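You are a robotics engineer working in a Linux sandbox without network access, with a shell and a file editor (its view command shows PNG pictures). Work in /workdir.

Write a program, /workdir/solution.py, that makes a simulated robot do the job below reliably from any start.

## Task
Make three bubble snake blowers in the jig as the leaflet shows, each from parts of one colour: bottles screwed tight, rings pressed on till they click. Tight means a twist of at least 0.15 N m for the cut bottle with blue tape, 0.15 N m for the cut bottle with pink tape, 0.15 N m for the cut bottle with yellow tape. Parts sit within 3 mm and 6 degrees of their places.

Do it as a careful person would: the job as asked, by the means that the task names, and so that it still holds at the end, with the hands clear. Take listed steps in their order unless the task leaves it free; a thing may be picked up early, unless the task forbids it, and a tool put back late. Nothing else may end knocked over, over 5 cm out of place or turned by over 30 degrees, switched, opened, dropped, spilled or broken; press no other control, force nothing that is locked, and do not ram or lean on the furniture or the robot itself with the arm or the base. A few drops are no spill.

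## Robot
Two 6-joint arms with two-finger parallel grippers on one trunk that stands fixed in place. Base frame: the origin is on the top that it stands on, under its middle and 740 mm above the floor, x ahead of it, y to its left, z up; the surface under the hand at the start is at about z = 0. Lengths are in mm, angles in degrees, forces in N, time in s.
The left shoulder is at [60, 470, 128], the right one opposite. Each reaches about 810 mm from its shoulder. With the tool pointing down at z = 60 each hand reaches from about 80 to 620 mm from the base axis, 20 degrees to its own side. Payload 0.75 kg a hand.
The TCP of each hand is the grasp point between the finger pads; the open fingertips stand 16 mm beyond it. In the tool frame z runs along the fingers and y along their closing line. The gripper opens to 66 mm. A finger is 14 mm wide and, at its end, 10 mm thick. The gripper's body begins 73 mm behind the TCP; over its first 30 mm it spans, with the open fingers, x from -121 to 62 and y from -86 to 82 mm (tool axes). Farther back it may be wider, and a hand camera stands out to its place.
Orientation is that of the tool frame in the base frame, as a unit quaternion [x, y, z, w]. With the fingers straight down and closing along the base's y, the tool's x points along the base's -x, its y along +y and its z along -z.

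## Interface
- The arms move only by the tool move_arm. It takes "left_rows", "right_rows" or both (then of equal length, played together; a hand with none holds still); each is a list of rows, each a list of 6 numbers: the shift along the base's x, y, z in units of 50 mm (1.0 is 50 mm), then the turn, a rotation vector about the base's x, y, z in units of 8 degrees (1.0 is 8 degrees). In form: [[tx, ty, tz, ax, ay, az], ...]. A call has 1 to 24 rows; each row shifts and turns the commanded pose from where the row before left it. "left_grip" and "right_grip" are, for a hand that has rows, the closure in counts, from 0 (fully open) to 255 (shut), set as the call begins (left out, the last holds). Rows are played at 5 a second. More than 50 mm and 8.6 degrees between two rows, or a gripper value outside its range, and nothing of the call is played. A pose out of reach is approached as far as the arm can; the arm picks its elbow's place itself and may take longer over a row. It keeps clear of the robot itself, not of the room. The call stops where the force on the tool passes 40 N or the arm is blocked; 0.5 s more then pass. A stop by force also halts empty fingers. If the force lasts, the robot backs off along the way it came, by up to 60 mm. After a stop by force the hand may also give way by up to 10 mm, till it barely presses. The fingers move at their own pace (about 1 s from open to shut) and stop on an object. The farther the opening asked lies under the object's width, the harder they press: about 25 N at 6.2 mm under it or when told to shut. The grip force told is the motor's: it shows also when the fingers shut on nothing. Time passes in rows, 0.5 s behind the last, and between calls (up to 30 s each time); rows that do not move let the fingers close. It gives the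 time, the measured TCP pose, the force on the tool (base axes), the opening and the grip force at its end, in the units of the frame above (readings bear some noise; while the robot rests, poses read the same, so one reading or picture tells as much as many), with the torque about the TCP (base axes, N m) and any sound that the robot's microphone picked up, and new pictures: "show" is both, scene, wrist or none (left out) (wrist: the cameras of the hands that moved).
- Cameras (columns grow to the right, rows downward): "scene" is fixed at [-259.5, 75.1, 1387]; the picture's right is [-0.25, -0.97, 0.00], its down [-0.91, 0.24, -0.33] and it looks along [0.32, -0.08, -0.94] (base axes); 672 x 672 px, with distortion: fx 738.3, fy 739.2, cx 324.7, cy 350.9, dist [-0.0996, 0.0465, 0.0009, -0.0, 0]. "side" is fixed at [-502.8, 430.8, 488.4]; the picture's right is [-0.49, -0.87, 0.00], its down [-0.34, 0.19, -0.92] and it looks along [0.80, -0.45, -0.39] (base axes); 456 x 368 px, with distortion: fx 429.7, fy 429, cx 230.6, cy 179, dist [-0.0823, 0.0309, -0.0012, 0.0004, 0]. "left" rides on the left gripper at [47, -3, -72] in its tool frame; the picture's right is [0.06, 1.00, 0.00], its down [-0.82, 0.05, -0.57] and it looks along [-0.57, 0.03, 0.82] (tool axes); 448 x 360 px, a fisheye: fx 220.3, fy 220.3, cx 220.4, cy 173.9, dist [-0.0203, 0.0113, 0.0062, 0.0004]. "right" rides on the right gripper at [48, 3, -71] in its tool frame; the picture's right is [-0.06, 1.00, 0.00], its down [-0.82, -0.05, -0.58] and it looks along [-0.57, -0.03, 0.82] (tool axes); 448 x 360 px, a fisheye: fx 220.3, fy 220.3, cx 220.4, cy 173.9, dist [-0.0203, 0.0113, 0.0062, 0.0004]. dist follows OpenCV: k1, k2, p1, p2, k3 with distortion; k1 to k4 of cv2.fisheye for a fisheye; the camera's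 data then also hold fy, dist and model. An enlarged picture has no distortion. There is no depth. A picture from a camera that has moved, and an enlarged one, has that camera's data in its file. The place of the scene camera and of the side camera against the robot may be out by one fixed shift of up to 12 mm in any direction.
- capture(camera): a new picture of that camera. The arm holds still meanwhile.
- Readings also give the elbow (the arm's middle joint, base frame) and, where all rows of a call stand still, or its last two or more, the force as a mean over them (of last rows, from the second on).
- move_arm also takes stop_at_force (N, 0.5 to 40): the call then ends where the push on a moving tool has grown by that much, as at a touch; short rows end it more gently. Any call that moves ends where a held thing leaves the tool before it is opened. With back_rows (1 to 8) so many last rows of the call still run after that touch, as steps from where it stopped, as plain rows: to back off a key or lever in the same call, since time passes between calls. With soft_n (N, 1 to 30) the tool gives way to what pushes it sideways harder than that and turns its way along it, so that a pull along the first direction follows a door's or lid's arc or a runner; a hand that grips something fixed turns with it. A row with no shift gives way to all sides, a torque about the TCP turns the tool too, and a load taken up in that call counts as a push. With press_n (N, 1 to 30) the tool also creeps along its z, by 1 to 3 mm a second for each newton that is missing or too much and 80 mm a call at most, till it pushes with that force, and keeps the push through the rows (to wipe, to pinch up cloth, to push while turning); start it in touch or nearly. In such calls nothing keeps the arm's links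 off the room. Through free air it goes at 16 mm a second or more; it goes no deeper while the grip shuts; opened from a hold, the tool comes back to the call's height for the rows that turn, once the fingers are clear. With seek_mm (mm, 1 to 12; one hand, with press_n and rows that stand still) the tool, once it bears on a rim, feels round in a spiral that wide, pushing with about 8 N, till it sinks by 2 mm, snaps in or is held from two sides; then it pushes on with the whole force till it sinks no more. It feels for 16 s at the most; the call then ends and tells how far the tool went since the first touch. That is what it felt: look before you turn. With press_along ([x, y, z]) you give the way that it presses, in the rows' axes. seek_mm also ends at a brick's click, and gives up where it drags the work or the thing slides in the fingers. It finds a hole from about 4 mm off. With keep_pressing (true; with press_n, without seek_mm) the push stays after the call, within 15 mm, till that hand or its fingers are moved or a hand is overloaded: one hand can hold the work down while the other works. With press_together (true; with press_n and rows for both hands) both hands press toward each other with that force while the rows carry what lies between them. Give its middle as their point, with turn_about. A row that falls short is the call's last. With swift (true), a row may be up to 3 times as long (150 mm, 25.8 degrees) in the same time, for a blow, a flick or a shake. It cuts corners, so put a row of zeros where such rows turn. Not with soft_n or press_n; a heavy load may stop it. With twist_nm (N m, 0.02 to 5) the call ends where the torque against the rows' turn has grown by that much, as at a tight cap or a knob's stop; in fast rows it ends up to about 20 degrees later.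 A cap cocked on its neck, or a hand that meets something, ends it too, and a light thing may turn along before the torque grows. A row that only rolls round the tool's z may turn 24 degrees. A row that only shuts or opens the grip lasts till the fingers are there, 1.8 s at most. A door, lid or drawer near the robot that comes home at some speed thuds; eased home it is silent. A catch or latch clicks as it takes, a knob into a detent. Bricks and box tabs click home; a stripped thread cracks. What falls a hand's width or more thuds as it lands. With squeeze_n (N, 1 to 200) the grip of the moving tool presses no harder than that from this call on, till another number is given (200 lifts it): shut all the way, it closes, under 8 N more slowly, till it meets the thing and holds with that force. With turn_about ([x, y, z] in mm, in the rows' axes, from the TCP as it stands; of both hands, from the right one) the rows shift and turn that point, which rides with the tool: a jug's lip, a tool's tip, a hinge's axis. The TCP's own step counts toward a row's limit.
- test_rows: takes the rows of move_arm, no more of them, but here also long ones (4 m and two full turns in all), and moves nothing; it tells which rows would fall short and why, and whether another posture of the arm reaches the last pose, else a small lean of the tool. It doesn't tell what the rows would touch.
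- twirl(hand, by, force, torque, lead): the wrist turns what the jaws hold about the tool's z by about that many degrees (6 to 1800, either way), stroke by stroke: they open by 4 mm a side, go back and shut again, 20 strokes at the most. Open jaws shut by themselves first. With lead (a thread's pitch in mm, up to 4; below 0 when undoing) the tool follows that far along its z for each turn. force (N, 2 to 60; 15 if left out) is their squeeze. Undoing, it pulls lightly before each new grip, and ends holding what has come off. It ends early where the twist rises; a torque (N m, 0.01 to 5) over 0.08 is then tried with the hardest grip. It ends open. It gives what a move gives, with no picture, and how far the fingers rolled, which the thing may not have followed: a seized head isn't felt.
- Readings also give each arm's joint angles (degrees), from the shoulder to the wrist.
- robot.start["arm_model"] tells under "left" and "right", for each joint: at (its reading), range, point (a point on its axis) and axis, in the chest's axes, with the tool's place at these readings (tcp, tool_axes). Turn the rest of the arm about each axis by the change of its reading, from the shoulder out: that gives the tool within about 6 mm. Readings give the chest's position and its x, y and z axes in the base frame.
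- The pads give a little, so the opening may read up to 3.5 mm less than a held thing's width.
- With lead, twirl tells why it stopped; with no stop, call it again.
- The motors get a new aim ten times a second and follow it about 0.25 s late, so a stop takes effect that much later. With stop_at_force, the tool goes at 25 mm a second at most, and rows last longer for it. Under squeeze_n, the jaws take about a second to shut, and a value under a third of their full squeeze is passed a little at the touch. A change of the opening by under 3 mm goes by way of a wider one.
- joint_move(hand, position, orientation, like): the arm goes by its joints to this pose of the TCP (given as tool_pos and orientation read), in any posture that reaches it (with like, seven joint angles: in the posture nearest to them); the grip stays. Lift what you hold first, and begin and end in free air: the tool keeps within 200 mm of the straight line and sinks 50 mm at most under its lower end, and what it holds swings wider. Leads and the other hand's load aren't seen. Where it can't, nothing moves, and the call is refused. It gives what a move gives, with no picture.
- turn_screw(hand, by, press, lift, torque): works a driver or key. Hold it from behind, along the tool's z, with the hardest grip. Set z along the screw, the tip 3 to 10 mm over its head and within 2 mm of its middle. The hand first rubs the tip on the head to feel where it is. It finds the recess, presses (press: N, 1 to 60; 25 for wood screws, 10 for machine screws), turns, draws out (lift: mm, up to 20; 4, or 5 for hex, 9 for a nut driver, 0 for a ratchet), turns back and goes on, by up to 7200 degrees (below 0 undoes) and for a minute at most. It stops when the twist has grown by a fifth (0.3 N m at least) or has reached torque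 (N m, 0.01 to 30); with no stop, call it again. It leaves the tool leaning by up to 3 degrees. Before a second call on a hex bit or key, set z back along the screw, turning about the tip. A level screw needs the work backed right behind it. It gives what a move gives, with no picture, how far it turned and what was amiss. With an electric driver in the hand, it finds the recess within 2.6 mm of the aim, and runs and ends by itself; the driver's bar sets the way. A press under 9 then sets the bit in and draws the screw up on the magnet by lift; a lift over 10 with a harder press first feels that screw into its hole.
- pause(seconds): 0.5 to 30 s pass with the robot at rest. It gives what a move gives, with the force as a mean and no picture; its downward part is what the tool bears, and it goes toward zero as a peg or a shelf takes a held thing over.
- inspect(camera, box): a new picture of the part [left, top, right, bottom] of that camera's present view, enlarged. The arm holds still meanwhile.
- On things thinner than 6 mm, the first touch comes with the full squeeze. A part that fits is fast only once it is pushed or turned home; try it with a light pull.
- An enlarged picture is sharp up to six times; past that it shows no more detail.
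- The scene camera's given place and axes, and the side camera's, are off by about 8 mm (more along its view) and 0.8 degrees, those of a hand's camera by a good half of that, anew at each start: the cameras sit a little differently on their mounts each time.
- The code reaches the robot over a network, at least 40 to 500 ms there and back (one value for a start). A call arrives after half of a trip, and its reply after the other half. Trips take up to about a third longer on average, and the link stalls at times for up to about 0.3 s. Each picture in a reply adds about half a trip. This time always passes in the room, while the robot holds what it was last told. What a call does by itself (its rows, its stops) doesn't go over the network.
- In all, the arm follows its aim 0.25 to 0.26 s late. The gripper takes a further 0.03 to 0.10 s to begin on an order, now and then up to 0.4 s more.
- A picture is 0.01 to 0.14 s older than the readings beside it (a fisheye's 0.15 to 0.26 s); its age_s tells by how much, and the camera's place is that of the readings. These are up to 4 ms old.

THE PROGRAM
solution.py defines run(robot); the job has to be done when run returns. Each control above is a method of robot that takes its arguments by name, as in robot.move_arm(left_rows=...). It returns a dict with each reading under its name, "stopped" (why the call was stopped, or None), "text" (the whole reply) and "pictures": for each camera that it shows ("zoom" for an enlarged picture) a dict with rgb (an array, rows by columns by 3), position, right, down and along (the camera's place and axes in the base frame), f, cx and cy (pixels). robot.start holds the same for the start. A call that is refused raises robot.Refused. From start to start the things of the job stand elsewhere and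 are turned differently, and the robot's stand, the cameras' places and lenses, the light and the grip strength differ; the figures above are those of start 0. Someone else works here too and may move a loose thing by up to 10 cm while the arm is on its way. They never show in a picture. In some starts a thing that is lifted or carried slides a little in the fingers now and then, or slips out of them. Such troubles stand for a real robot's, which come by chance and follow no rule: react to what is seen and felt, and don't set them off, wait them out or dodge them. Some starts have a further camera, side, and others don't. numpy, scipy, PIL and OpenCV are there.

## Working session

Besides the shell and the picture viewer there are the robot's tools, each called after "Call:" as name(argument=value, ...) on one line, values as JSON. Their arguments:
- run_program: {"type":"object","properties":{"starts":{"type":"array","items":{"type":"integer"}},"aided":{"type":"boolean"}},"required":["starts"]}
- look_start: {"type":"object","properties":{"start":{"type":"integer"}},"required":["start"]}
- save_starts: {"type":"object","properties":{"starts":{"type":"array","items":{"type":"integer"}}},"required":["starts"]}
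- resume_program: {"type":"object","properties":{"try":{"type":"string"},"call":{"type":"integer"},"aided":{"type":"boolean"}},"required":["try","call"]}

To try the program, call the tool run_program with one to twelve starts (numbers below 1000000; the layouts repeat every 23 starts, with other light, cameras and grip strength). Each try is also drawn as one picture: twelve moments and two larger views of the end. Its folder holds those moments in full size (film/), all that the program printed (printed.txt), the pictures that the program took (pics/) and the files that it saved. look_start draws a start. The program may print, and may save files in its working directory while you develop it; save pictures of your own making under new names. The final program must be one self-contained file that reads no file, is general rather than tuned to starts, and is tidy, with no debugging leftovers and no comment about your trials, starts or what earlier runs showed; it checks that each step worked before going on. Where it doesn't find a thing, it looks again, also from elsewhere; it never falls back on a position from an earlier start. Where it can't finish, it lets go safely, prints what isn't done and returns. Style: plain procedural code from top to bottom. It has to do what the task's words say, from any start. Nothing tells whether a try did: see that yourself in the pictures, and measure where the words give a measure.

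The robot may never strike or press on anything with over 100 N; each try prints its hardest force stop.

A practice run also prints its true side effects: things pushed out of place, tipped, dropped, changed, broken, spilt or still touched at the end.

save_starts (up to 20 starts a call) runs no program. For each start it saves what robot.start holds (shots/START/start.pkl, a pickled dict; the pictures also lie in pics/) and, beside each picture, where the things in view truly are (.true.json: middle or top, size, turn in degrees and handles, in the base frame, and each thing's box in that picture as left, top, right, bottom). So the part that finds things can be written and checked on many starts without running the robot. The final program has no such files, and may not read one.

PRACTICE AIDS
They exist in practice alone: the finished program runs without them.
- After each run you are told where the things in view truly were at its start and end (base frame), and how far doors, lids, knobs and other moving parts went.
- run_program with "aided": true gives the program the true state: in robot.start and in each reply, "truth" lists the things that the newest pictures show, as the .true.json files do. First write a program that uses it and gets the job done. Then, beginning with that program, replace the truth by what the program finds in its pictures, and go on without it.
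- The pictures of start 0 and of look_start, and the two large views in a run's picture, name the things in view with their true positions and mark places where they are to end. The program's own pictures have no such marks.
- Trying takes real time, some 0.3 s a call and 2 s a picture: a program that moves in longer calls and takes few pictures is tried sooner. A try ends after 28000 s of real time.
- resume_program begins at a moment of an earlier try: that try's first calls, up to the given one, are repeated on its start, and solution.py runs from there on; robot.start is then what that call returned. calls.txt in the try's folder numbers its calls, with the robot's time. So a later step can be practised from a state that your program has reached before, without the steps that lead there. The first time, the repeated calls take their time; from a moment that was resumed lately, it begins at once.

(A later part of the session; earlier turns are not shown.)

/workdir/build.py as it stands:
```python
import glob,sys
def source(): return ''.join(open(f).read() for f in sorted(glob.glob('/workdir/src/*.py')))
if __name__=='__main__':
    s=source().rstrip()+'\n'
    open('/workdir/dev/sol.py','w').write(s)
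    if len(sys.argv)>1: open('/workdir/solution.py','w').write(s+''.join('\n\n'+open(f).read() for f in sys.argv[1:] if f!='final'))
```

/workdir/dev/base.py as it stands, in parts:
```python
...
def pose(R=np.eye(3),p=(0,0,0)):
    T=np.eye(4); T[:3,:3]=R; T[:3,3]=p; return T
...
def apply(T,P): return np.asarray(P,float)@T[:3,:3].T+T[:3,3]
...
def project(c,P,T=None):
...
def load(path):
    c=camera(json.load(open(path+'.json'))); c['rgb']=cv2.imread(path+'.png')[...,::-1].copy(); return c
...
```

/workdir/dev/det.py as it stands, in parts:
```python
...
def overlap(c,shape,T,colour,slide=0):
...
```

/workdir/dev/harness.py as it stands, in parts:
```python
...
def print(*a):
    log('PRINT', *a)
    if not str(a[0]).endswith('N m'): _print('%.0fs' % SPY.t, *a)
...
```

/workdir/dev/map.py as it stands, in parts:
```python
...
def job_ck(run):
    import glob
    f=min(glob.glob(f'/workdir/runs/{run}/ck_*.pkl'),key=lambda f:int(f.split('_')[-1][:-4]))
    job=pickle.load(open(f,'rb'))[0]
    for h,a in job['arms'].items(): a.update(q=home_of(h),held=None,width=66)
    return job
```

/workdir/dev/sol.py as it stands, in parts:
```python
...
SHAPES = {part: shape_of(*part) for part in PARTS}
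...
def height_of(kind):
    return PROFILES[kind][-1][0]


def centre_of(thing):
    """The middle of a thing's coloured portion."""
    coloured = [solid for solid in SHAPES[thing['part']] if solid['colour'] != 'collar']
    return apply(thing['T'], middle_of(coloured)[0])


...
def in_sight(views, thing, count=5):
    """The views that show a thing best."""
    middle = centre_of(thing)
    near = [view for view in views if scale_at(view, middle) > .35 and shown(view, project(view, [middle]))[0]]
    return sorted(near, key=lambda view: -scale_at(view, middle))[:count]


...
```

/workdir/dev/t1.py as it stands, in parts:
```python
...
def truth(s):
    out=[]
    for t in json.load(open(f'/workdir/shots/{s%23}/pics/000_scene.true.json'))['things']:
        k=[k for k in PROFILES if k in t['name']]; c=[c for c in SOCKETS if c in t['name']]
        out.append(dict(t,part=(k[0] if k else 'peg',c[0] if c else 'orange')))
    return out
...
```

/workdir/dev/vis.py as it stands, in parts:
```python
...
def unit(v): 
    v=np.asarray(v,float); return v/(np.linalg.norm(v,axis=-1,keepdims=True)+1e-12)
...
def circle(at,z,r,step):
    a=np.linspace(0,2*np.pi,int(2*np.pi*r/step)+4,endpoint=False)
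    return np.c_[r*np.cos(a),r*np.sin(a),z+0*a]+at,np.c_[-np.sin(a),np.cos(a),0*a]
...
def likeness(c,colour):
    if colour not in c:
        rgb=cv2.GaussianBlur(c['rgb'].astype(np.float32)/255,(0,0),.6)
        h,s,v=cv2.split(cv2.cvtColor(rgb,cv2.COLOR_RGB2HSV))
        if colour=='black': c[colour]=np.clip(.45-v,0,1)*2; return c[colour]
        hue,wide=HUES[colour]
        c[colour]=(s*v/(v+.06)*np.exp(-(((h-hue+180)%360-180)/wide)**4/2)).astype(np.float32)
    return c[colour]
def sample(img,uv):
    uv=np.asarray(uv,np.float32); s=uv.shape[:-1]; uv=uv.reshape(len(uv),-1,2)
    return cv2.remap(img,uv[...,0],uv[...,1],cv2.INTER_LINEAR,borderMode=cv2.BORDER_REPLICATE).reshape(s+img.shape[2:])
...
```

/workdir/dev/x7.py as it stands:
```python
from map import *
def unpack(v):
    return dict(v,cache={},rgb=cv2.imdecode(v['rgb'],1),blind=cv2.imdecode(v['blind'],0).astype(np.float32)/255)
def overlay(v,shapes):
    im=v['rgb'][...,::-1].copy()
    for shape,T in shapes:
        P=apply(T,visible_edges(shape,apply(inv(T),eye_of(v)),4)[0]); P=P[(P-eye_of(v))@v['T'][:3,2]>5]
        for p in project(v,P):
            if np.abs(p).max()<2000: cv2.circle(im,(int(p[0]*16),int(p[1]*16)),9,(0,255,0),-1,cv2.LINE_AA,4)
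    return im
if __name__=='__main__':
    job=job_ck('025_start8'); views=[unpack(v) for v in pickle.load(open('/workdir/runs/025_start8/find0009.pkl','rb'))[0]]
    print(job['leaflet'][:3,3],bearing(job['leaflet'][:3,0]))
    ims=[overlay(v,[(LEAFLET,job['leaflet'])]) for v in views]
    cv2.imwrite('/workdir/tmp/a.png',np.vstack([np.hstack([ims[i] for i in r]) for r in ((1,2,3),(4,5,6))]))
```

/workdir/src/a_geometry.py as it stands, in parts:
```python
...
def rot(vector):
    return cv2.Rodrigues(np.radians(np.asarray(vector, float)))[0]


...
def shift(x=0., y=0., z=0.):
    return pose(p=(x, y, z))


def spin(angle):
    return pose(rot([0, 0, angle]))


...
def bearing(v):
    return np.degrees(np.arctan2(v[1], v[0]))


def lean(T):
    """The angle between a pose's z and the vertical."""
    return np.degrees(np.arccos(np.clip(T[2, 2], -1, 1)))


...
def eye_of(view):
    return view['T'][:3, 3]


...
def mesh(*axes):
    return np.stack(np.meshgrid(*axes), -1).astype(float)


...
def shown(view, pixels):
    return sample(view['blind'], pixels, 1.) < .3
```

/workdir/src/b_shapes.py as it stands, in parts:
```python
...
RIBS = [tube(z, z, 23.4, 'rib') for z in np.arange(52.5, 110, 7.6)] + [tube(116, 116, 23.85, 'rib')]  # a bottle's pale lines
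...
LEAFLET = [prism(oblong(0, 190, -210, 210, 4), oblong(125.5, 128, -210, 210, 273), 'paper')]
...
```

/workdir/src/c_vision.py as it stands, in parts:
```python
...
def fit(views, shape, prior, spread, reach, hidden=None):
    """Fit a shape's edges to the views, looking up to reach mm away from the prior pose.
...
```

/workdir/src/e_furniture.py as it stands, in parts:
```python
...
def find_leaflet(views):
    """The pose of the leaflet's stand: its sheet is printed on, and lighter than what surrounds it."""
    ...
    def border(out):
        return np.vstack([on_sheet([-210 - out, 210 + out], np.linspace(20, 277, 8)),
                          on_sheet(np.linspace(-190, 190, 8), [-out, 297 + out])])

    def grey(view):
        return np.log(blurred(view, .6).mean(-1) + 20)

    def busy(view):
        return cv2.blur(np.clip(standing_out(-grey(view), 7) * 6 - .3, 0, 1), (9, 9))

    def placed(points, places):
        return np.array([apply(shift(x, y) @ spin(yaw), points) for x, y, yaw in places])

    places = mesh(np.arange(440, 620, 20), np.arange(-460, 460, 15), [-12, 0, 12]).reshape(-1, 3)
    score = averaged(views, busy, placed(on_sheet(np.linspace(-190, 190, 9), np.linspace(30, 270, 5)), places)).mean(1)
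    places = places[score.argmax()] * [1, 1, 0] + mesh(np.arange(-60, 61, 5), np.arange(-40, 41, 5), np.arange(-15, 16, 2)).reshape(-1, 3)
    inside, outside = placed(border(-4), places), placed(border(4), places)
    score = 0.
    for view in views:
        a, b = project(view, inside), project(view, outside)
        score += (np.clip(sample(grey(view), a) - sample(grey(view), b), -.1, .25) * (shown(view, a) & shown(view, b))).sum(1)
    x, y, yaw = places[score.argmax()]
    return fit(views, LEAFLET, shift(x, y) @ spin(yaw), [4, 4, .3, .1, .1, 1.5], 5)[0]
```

View /workdir/tmp/a.png

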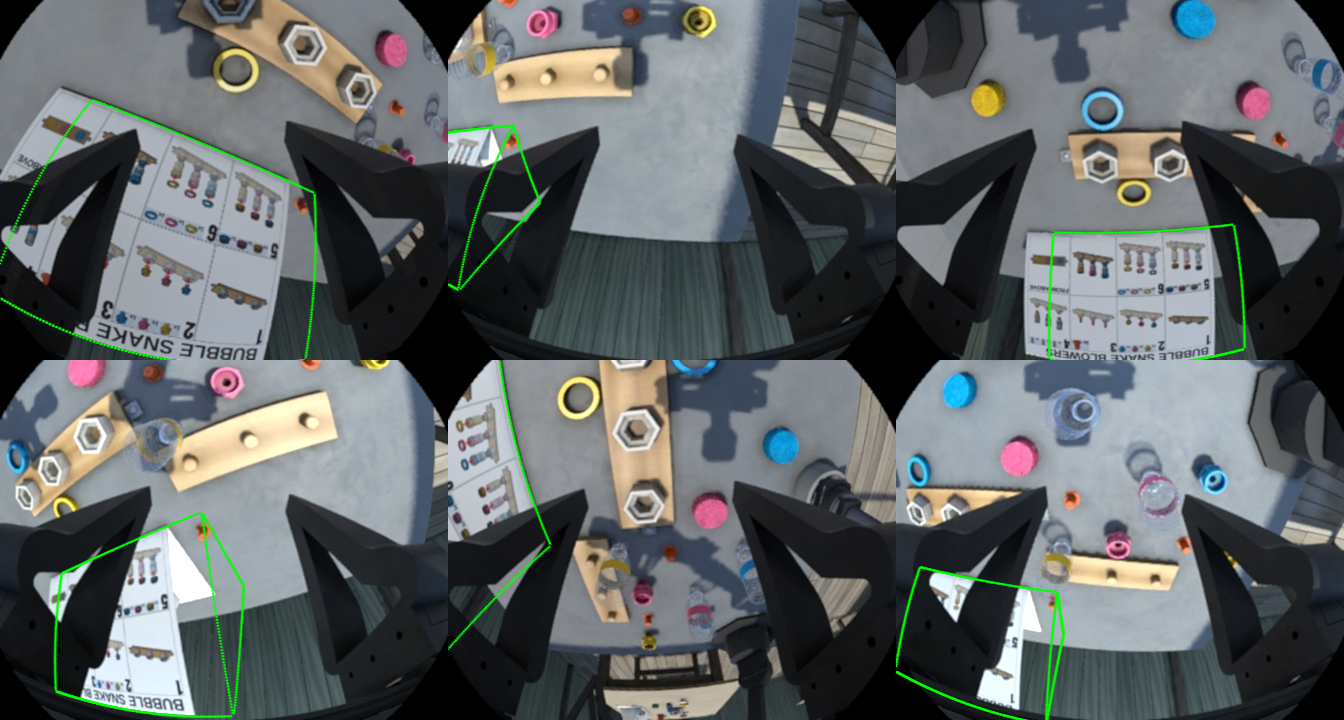

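```bash
cd /workdir && python3 - <<'E'
import re
p='src/e_furniture.py'; s=open(p).read()
old=s[s.index("    places = places[score.argmax()] * [1, 1, 0]"):]
new='''    best = places[score.argmax()] * [1, 1, 0]
    for step, counts in ((10, (7, 14, 4)), (4, (4, 4, 4))):
        places = best + mesh(*(np.arange(-n, n + 1) for n in counts)).reshape(-1, 3) * step * [1, 1, .35]
        inside, outside = placed(border(-.8 * step), places), placed(border(.8 * step), places)
        score = 0.
        for view in views:
            a, b = project(view, inside), project(view, outside)
            score += (np.clip(sample(grey(view), a) - sample(grey(view), b), -.1, .25) * (shown(view, a) & shown(view, b))).sum(1)
        best = places[score.argmax()]
    return fit(views, LEAFLET, shift(*best[:2]) @ spin(best[2]), [4, 4, .3, .1, .1, 1.5], 5)[0]

'''
s=s.replace(old,new)
open(p,'w').write(s)
E
python3 build.py; cd dev; cat > data.py <<'E'
from x7 import *
import glob,os
PREP=[1,3,4,6,7,9,11,13,15,19,20,21]
def views_of(name):
    if isinstance(name,int): return pickle.load(open(f'/workdir/tmp/prep{name}.pkl','rb'))[2]
    f=sorted(glob.glob(f'/workdir/runs/{name}/find*.pkl'))[0]
    return [unpack(v) for v in pickle.load(open(f,'rb'))[0]]
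def layout_of(name): return name if isinstance(name,int) else int(name.split('start')[1])%23
SETS=PREP+[f'025_start{s}' for s in (0,2,3,5,8,10)]
E
cat > t3.py <<'E'
from data import *
ims=[]
for n in SETS:
    views=views_of(n); t=time.time(); L=find_leaflet(views); sup=fit(views,LEAFLET,L,[1,1,.3,.1,.1,.3],2)[1]
    old=pickle.load(open(f'/workdir/tmp/furn{n}.pkl','rb'))[2] if isinstance(n,int) else job_ck(n)['leaflet']
    print(n,'%.0fs'%(time.time()-t),L[:2,3],'%.1f sup %.2f'%(bearing(L[:3,0]),sup),'old',old[:2,3]-L[:2,3],flush=True)
    v=max(views,key=lambda v: shown(v,project(v,apply(L,np.vstack([LEAFLET[0]['low'][[0,3]],LEAFLET[0]['high'][[0,3]]])))).sum()-norm(eye_of(v)-L[:3,3])/1000)
    ims.append(cv2.resize(overlay(v,[(LEAFLET,L)]),None,fx=.6,fy=.6,interpolation=cv2.INTER_AREA))
    pickle.dump(L,open(f'/workdir/tmp/leaf{n}.pkl','wb'))
cv2.imwrite('/workdir/tmp/a.png',np.vstack([np.hstack(ims[i:i+6]) for i in range(0,18,6)]))
E
OMP_NUM_THREADS=1 python3 t3.py
```

```text
1 3s [ 534.9 -151.1] 8.1 sup 0.15 old [ 1.6 -0.1]
3 3s [513.4 -64.2] 7.7 sup 0.10 old [  6.5 -22.4]
4 3s [526.4   0.7] -0.2 sup 0.16 old [2.3 0.6]
6 3s [533.2 -48.9] 1.3 sup 0.11 old [-0.1 -0.2]
7 3s [ 549.  -101.8] -1.2 sup 0.14 old [-0.  0.]
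9 3s [ 523.8 -108.3] 0.5 sup 0.12 old [ 2.5 -0.2]
11 3s [551.   60.1] 0.7 sup 0.14 old [ 4.6 -1.5]
13 3s [516.9 -74.7] 3.7 sup 0.13 old [-0.   0.2]
15 3s [524.7  98.6] 4.5 sup 0.14 old [1.5 5. ]
19 3s [510.  133.1] -1.0 sup 0.19 old [0. 0.]
20 3s [526.9  47.4] -3.8 sup 0.13 old [ 3.3 -1.4]
21 3s [551.4 -70.5] 0.1 sup 0.11 old [2.8 0.8]
025_start0 3s [532.7 -19.5] 7.9 sup 0.20 old [  5.1 -37.3]
025_start2 3s [505.7 190.8] 3.1 sup 0.16 old [-0.7  7.5]
025_start3 3s [514.9 -73.5] 8.0 sup 0.15 old [0. 0.]
025_start5 3s [537.6 -78.5] 1.1 sup 0.16 old [-0.  0.]
025_start8 3s [ 501.  -192.6] 0.9 sup 0.19 old [-1.  65.6]
025_start10 3s [ 543.9 -113. ] 2.2 sup 0.16 old [ 0. -0.]
```

View /workdir/tmp/a.png

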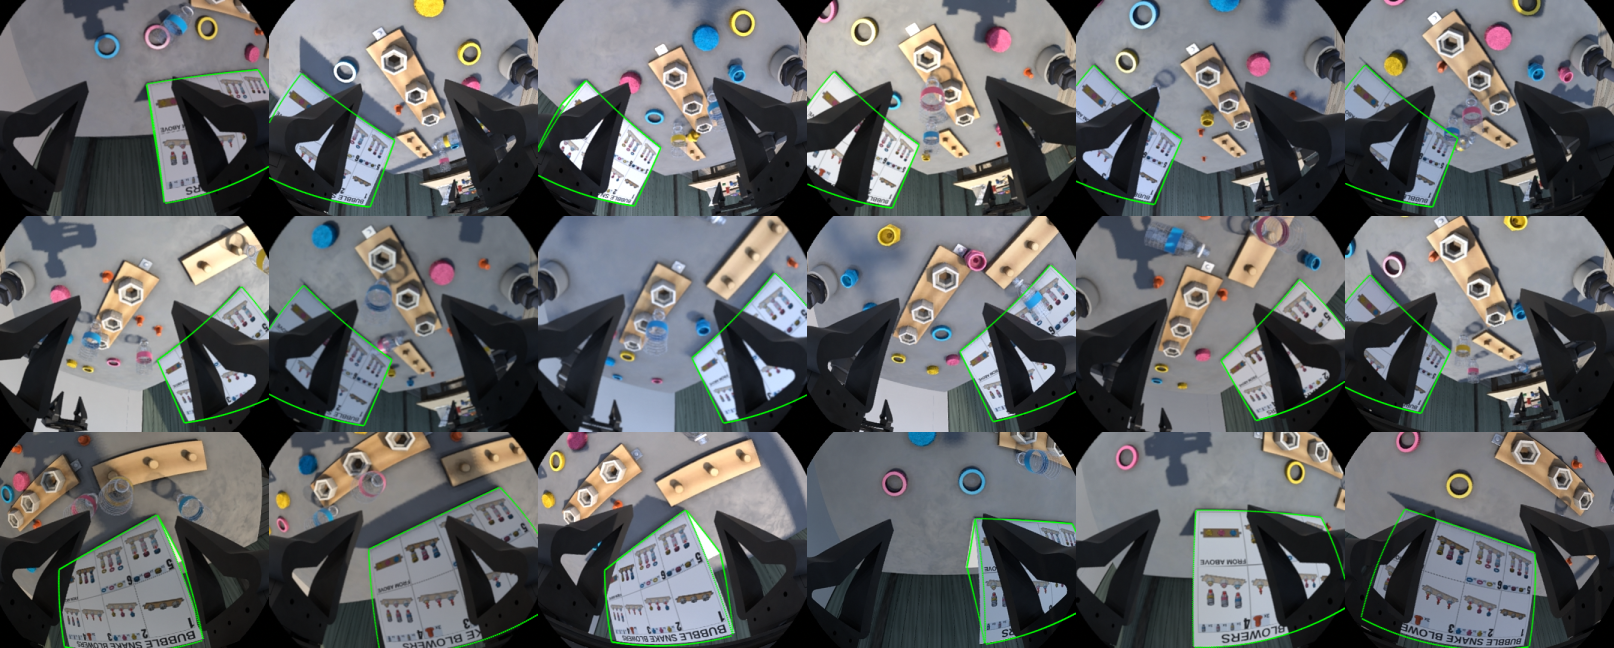

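```bash
cd /workdir/dev; cat > x8.py <<'E'
from data import *
ims=[]
for n in (3,'025_start3'):
    views=views_of(n); L=pickle.load(open(f'/workdir/tmp/leaf{n}.pkl','rb'))
    for side in (0,3):
        pts=apply(L,np.linspace(LEAFLET[0]['low'][side],LEAFLET[0]['high'][side],10))
        vs=sorted(views,key=lambda v:-(shown(v,project(v,pts))/norm(pts-eye_of(v),axis=1)).sum())[:2]
        ims+=[overlay(v,[(LEAFLET,L)]) for v in vs]
cv2.imwrite('/workdir/tmp/a.png',np.vstack([np.hstack(ims[i:i+4]) for i in (0,4)]))
E
python3 x8.py
```

```text
(no output)
```

View /workdir/tmp/a.png

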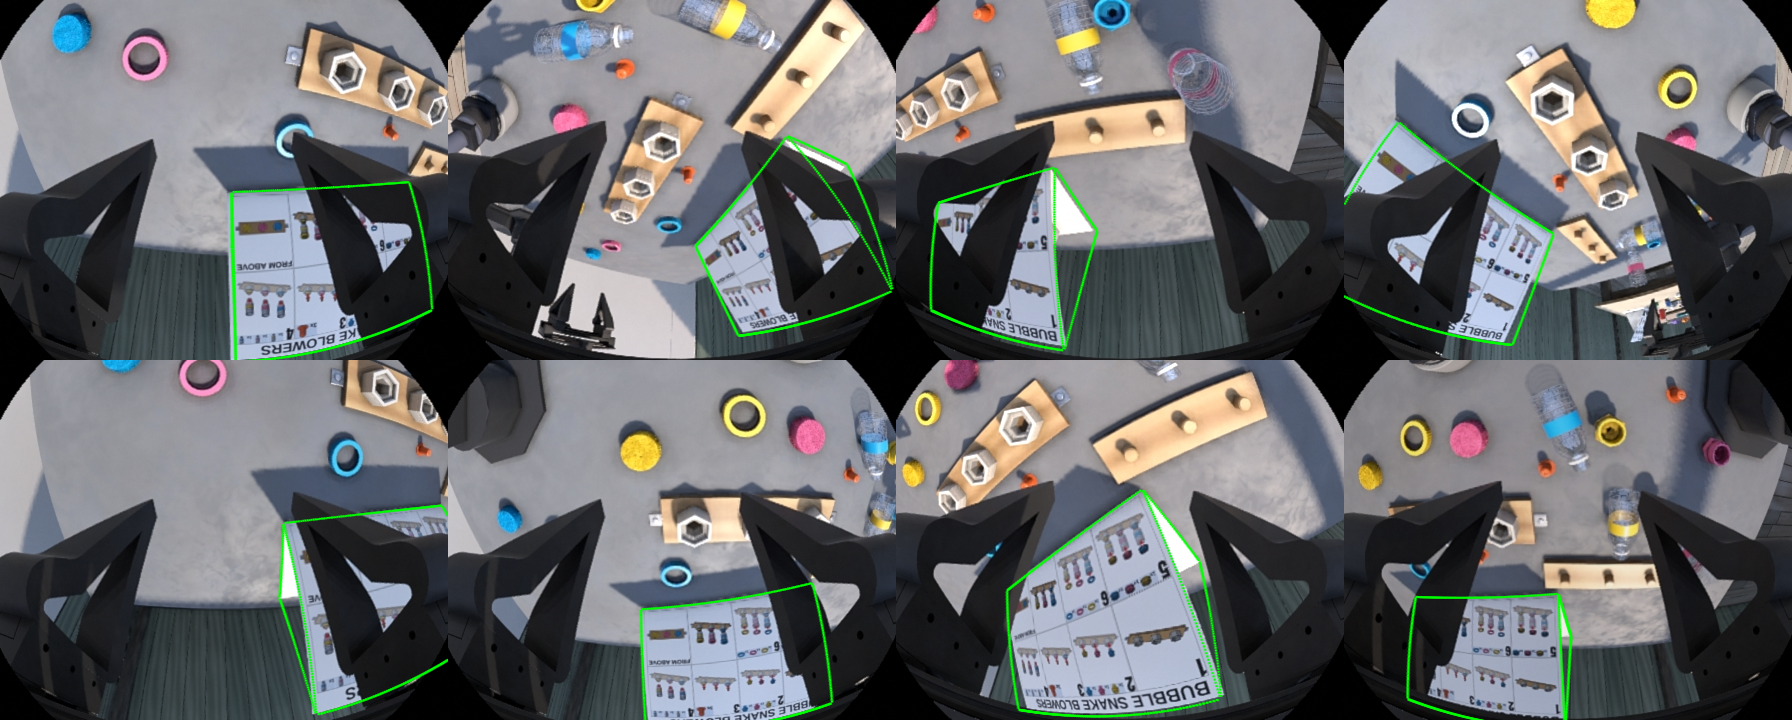

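```bash
cd /workdir/dev; cat > x9.py <<'E'
from data import *
# collar test on survey views
def collar(views,T):
    ring=np.array([circle(14.5,z,24) for z in np.arange(12.5,21,2)])
    X=apply(T,ring); out=(X-apply(T,ring*[0,0,1]))
    tot=np.zeros(5); n=0
    for v in views:
        px=project(v,X); w=shown(v,px)&((out*unit(eye_of(v)-X)).sum(-1)>3)
        if w.sum()>25: tot+=((sample(likeness(v,'collar'),px)*w).sum(1)/np.maximum(w.sum(1),1)).max(); n+=1
    return tot[0]/max(n,1)
for n in [1,3,7,9,13,15,19,20,21,'025_start3']:
    views=views_of(n)
    found=pickle.load(open(f'/workdir/tmp/found{n}.pkl','rb')) if isinstance(n,int) else job_ck(n)['things']
    for t in found:
        if t['part'][0]=='bottle' and lean(t['T'])>20:
            tr=[x for x in truth(layout_of(n)) if x['part']==t['part']][0]
            F=t['T']@pose(rot([0,180,0]),2*apply(inv(t['T']),centre_of(t)))
            near=in_sight(views,t)
            print(n,t['part'][1],'lean %.0f/%d'%(lean(t['T']),tr['tilt']),*['err %.0f collar %.2f'%(norm(apply(T,[0,0,58])-tr['centre']),collar(near,T)) for T in (t['T'],F)],len(near))
E
OMP_NUM_THREADS=1 python3 x9.py
```

```text
1 blue lean 72/72 err 10 collar 0.42 err 27 collar 0.13 5
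3 blue lean 90/90 err 2 collar 0.41 err 24 collar 0.06 4
3 yellow lean 90/90 err 4 collar 0.40 err 23 collar 0.05 5
7 yellow lean 91/90 err 6 collar 0.42 err 25 collar 0.09 4
9 yellow lean 90/90 err 6 collar 0.41 err 17 collar 0.05 3
13 pink lean 89/90 err 10 collar 0.39 err 28 collar 0.16 5
15 yellow lean 90/90 err 5 collar 0.40 err 27 collar 0.04 4
19 blue lean 47/48 err 6 collar 0.35 err 19 collar 0.10 5
20 blue lean 93/90 err 22 collar 0.08 err 1 collar 0.46 3
21 blue lean 93/90 err 12 collar 0.40 err 24 collar 0.07 5
025_start3 blue lean 91/90 err 22 collar 0.08 err 3 collar 0.34 4
025_start3 yellow lean 91/90 err 5 collar 0.39 err 20 collar 0.09 5
```

```bash
cd /workdir/dev; cat >> data.py <<'E'
def fits(pattern,kind=None,who=None):
    for f in sorted(glob.glob(f'/workdir/runs/{pattern}/fit*.pkl')):
        d=pickle.load(open(f,'rb'))
        if (kind is None or (d['part'] and d['part'][0]==kind)) and (who is None or d['who'] in who):
            d['view']=unpack(d['view']); d['name']=f.split('/')[-2][4:]+'/'+f[-8:-4]; yield d
def true_of(d,T=None):
    part=d['part']; mid=apply(d['T'] if T is None else T,[0,0,height_of(part[0])/2])
    c=[t for t in d['truth'] if part[0] in t['name'] and (part[1]=='orange' or part[1] in t['name'])]
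    t=min(c,key=lambda t:norm(mid-t['centre'])); return mid-t['centre'],t['tilt']
E
cat > x10.py <<'E'
from data import *
rng=np.random.default_rng(0)
rows=[]
for i,d in enumerate(fits('025*','bottle',('pick','sight_seat'))):
    if i%3: continue
    shape=SHAPES[d['part']]; out=[]
    for r in (0,5,10,15,22,35,60):
        a=rng.uniform(0,6.28); P=shift(r*np.cos(a),r*np.sin(a))@d['T']
        T,s=fit([d['view']],shape+RIBS,P,d['spread'],d['reach'])
        out.append('%2.0f:%.2f/%.2f'%(norm(T[:3,3]-d['T'][:3,3]),s,overlap(d['view'],shape,T)[0]))
    print(d['name'],*out,flush=True)
E
OMP_NUM_THREADS=1 python3 x10.py
```

```text
start0/0169  0:0.35/0.48  0:0.35/0.48  0:0.35/0.50  5:0.12/0.07 22:0.04/0.00 39:0.04/0.07 57:0.01/0.00
start0/0281  0:0.36/0.53  0:0.36/0.54  0:0.36/0.53  3:0.15/0.07 20:0.04/0.02 41:0.04/0.14 53:0.04/0.01
start0/0380  0:0.38/0.51  0:0.39/0.50  0:0.38/0.49  7:0.09/0.15 22:0.05/0.00 44:0.05/0.01 50:0.04/0.02
start0/0485  0:0.19/0.06  4:0.13/0.05 13:0.09/0.01 14:0.08/0.01 21:0.04/0.00 36:0.04/0.20 63:0.03/0.02
start0/0562  0:0.17/0.06  3:0.12/0.04 11:0.09/0.01 12:0.06/0.05 21:0.04/0.02 35:0.05/0.07 60:0.03/0.00
start10/0220  0:0.31/0.46  0:0.31/0.45  0:0.31/0.47  7:0.08/0.08 28:0.03/0.01 43:0.05/0.00 69:0.07/0.00
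start10/0318  0:0.31/0.48  0:0.31/0.48  0:0.31/0.47  7:0.08/0.03 26:0.02/0.00 43:0.04/0.03 68:0.01/0.00
start2/0172  0:0.26/0.40  0:0.25/0.43  0:0.26/0.41  3:0.09/0.10 20:0.02/0.01 38:0.01/0.00 60:0.00/0.00
start2/0265  0:0.30/0.56  0:0.30/0.54  0:0.29/0.56  8:0.07/0.18 22:0.02/0.01 41:0.01/0.00 69:0.01/0.00
start2/0344  0:0.29/0.56  0:0.28/0.56  0:0.29/0.55  7:0.06/0.09 20:0.03/0.02 40:0.01/0.00 69:0.02/0.00
start3/0194  0:0.19/0.75  0:0.19/0.76  0:0.19/0.76 10:0.04/0.20 19:0.09/0.02 34:0.02/0.03 58:0.04/0.17
start3/0365  0:0.22/0.74  0:0.22/0.74  9:0.07/0.50 22:0.04/0.33 23:0.12/0.07 37:0.04/0.00 60:0.00/0.00
start3/0459  0:0.29/0.42  0:0.29/0.42  0:0.29/0.43  2:0.11/0.06 22:0.01/0.02 42:0.03/0.05 59:0.03/0.00
start3/0544  0:0.30/0.47  0:0.29/0.46  0:0.30/0.46  9:0.09/0.09 22:0.04/0.01 39:0.02/0.00 52:0.04/0.01
start3/0633  0:0.30/0.46  0:0.31/0.45  0:0.30/0.46  5:0.07/0.03 23:0.03/0.00 42:0.03/0.01 71:0.24/0.00
start5/0384  0:0.29/0.35  0:0.29/0.37  0:0.30/0.35  7:0.09/0.04 23:0.02/0.01 40:0.03/0.00 60:0.04/0.00
start5/0494  0:0.25/0.14  0:0.25/0.15  0:0.25/0.14  7:0.07/0.02 24:0.04/0.00 43:0.03/0.00 60:0.04/0.00
```

```bash
cd /workdir/dev; cat > x11.py <<'E'
from data import *
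R={}
for i,d in enumerate(fits('025*','bottle',('measure_in_hand',))):
    if i%2 or true_of(d)[1]>90: continue
    shape=SHAPES[d['part']]; v=d['view']
    for name,sh,top in (('all',shape+RIBS,200),('low',shape+RIBS[:3],200),('none',shape,200),('low70',shape+RIBS[:3],70),('low62',shape+RIBS[:2],62)):
        t=time.time()
        hid=lambda _,X: apply(inv(d['prior']),X)[:,2]>top
        T,s=fit([v],sh,d['prior'],d['spread'],d['reach'],hid)
        e,tilt=true_of(d,T)
        R.setdefault(name,[]).append([int(d['name'][5:-5]),e[2],s,time.time()-t,*(T[:3,3]-d['T'][:3,3]),lean(T)-tilt])
np.set_printoptions(precision=2)
for k,r in R.items():
    r=np.array(r); print(k,'z by start',[r[r[:,0]==s,1].mean().round(1) for s in (0,2,3,5,10)],'sup',np.percentile(r[:,2],[0,50]),'t',r[:,3].mean().round(2),'dev',r[:,4:7].std(0),'lean err',r[:,7].mean().round(1),r[:,7].std().round(1))
E
OMP_NUM_THREADS=1 python3 x11.py
```

```text
all z by start [np.float64(-2.5), np.float64(-3.0), np.float64(-2.3), np.float64(0.5), np.float64(-5.0)] sup [0.19 0.22] t 0.45 dev [0.18 0.25 0.42] lean err -0.1 0.7
low z by start [np.float64(-3.3), np.float64(-3.7), np.float64(-3.2), np.float64(-1.3), np.float64(-5.3)] sup [0.25 0.29] t 0.35 dev [0.57 0.84 0.56] lean err -0.0 1.1
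none z by start [np.float64(-3.3), np.float64(-3.6), np.float64(-3.1), np.float64(-1.2), np.float64(-5.3)] sup [0.27 0.32] t 0.27 dev [0.55 0.75 0.56] lean err -0.1 1.0
low70 z by start [np.float64(-1.7), np.float64(-1.9), np.float64(-1.6), np.float64(0.6), np.float64(-3.5)] sup [0.2  0.26] t 0.25 dev [0.44 0.56 0.54] lean err -0.1 1.3
low62 z by start [np.float64(-1.6), np.float64(-1.4), np.float64(-1.4), np.float64(0.5), np.float64(-3.5)] sup [0.22 0.27] t 0.22 dev [0.43 0.51 0.7 ] lean err -0.0 1.3
```

```bash
cd /workdir && for s in 0 2 3 5; do grep -v "^#" runs/025_start$s/log.txt | grep -B3 -A1 "turn left" | grep "lower to\|settle" | grep -B1 -A1 "lower to 12" | tr -s ' ' | cut -c1-70 | paste - - - ; done | head -20; grep -v "^#" runs/025_start0/log.txt | grep "turn left\|PRINT.*N m" | head -16 | cut -c1-100
```

```text
 settle False miss [-0. 0.9 -1.4] [0.2 0.2 0.1]	 lower to 12.0 got 13.4 off [-0.1 1. ]	 lower to 3.0 got 5.5 off [0.5 0.9]
--	 settle True miss [ 0.1 -0.5 -1. ] [-0.2 0. 0.2]	 lower to 12.0 got 10.6 off [-0.8 -2. ]
 lower to 3.0 got 4.8 off [ 1.9 -0.2]	--	 settle True miss [ 0.3 -0.7 -1.9] [-0.2 -0.1 -0.1]
 lower to 12.0 got 12.1 off [-1.8 1.2]	 lower to 3.0 got 7.4 off [3.2 2. ]	
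 settle True miss [-0.4 -0.6 -0.9] [-0.1 0. -0.2]	 lower to 12.0 got 10.8 off [-0.2 0.6]	 lower to 3.0 got 1.9 off [-0.3 1.3]
 settle False miss [-1. -0.7 0.3] [-0.3 0.2 -0.1]	 lower to 12.0 got 11.5 off [-0.6 -0.8]	 lower to 3.0 got 5.3 off [ 0.3 -0.3]
--	 settle True miss [ 0.1 0.2 -0.8] [ 0.1 -0. 0.1]	 lower to 12.0 got 12.7 off [-1.5 0.5]
 lower to 3.0 got 6.9 off [0.3 0.6]		
 settle True miss [ 0.4 -0.1 0.3] [ 0.3 -0.3 -0.1]	 lower to 12.0 got 19.0 off [ 0.1 -0.9]	 lower to 3.0 got 7.0 off [ 4. -2.1]
    turn left 182 twist 0.03 off [ 0.6 -0.5 97.6]
    turn left 83 twist 0.06 off [ 1.  -0.7 94.5]
    turn left -0 twist 0.04 off [-0.2 -0.1 93.9]
    turn left 279 twist -0.03 off [ 0.5  1.5 97.7]
    turn left 179 twist 0.02 off [ 1.  -0.3 87.4]
    turn left 80 twist 0.02 off [ 0.6 -0.7 84.5]
    turn left 0 twist 0.02 off [-2.   0.9 83.4]
    turn left 279 twist -0.01 off [-2.4 -0.1 99.4]
    turn left 179 twist 0.05 off [ 1.6 -0.3 92.7]
    turn left 80 twist 0.04 off [ 0.4  1.  90. ]
    turn left 49 twist -0.05 off [ 2.8  2.4 89.3]
    turn left 48 twist 0.08 off [ 2.7  0.5 88.9]
    turn left 47 twist 0.21 off [ 2.2 -0.6 88.4]
    turn left 46 twist 0.29 off [ 1.7 -0.3 88.4]
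PRINT blue bottle: turned by 795 degrees, to a twist of 0.29 N m
    turn left 181 twist 0.05 off [ 1.3  0.8 96.2]
```

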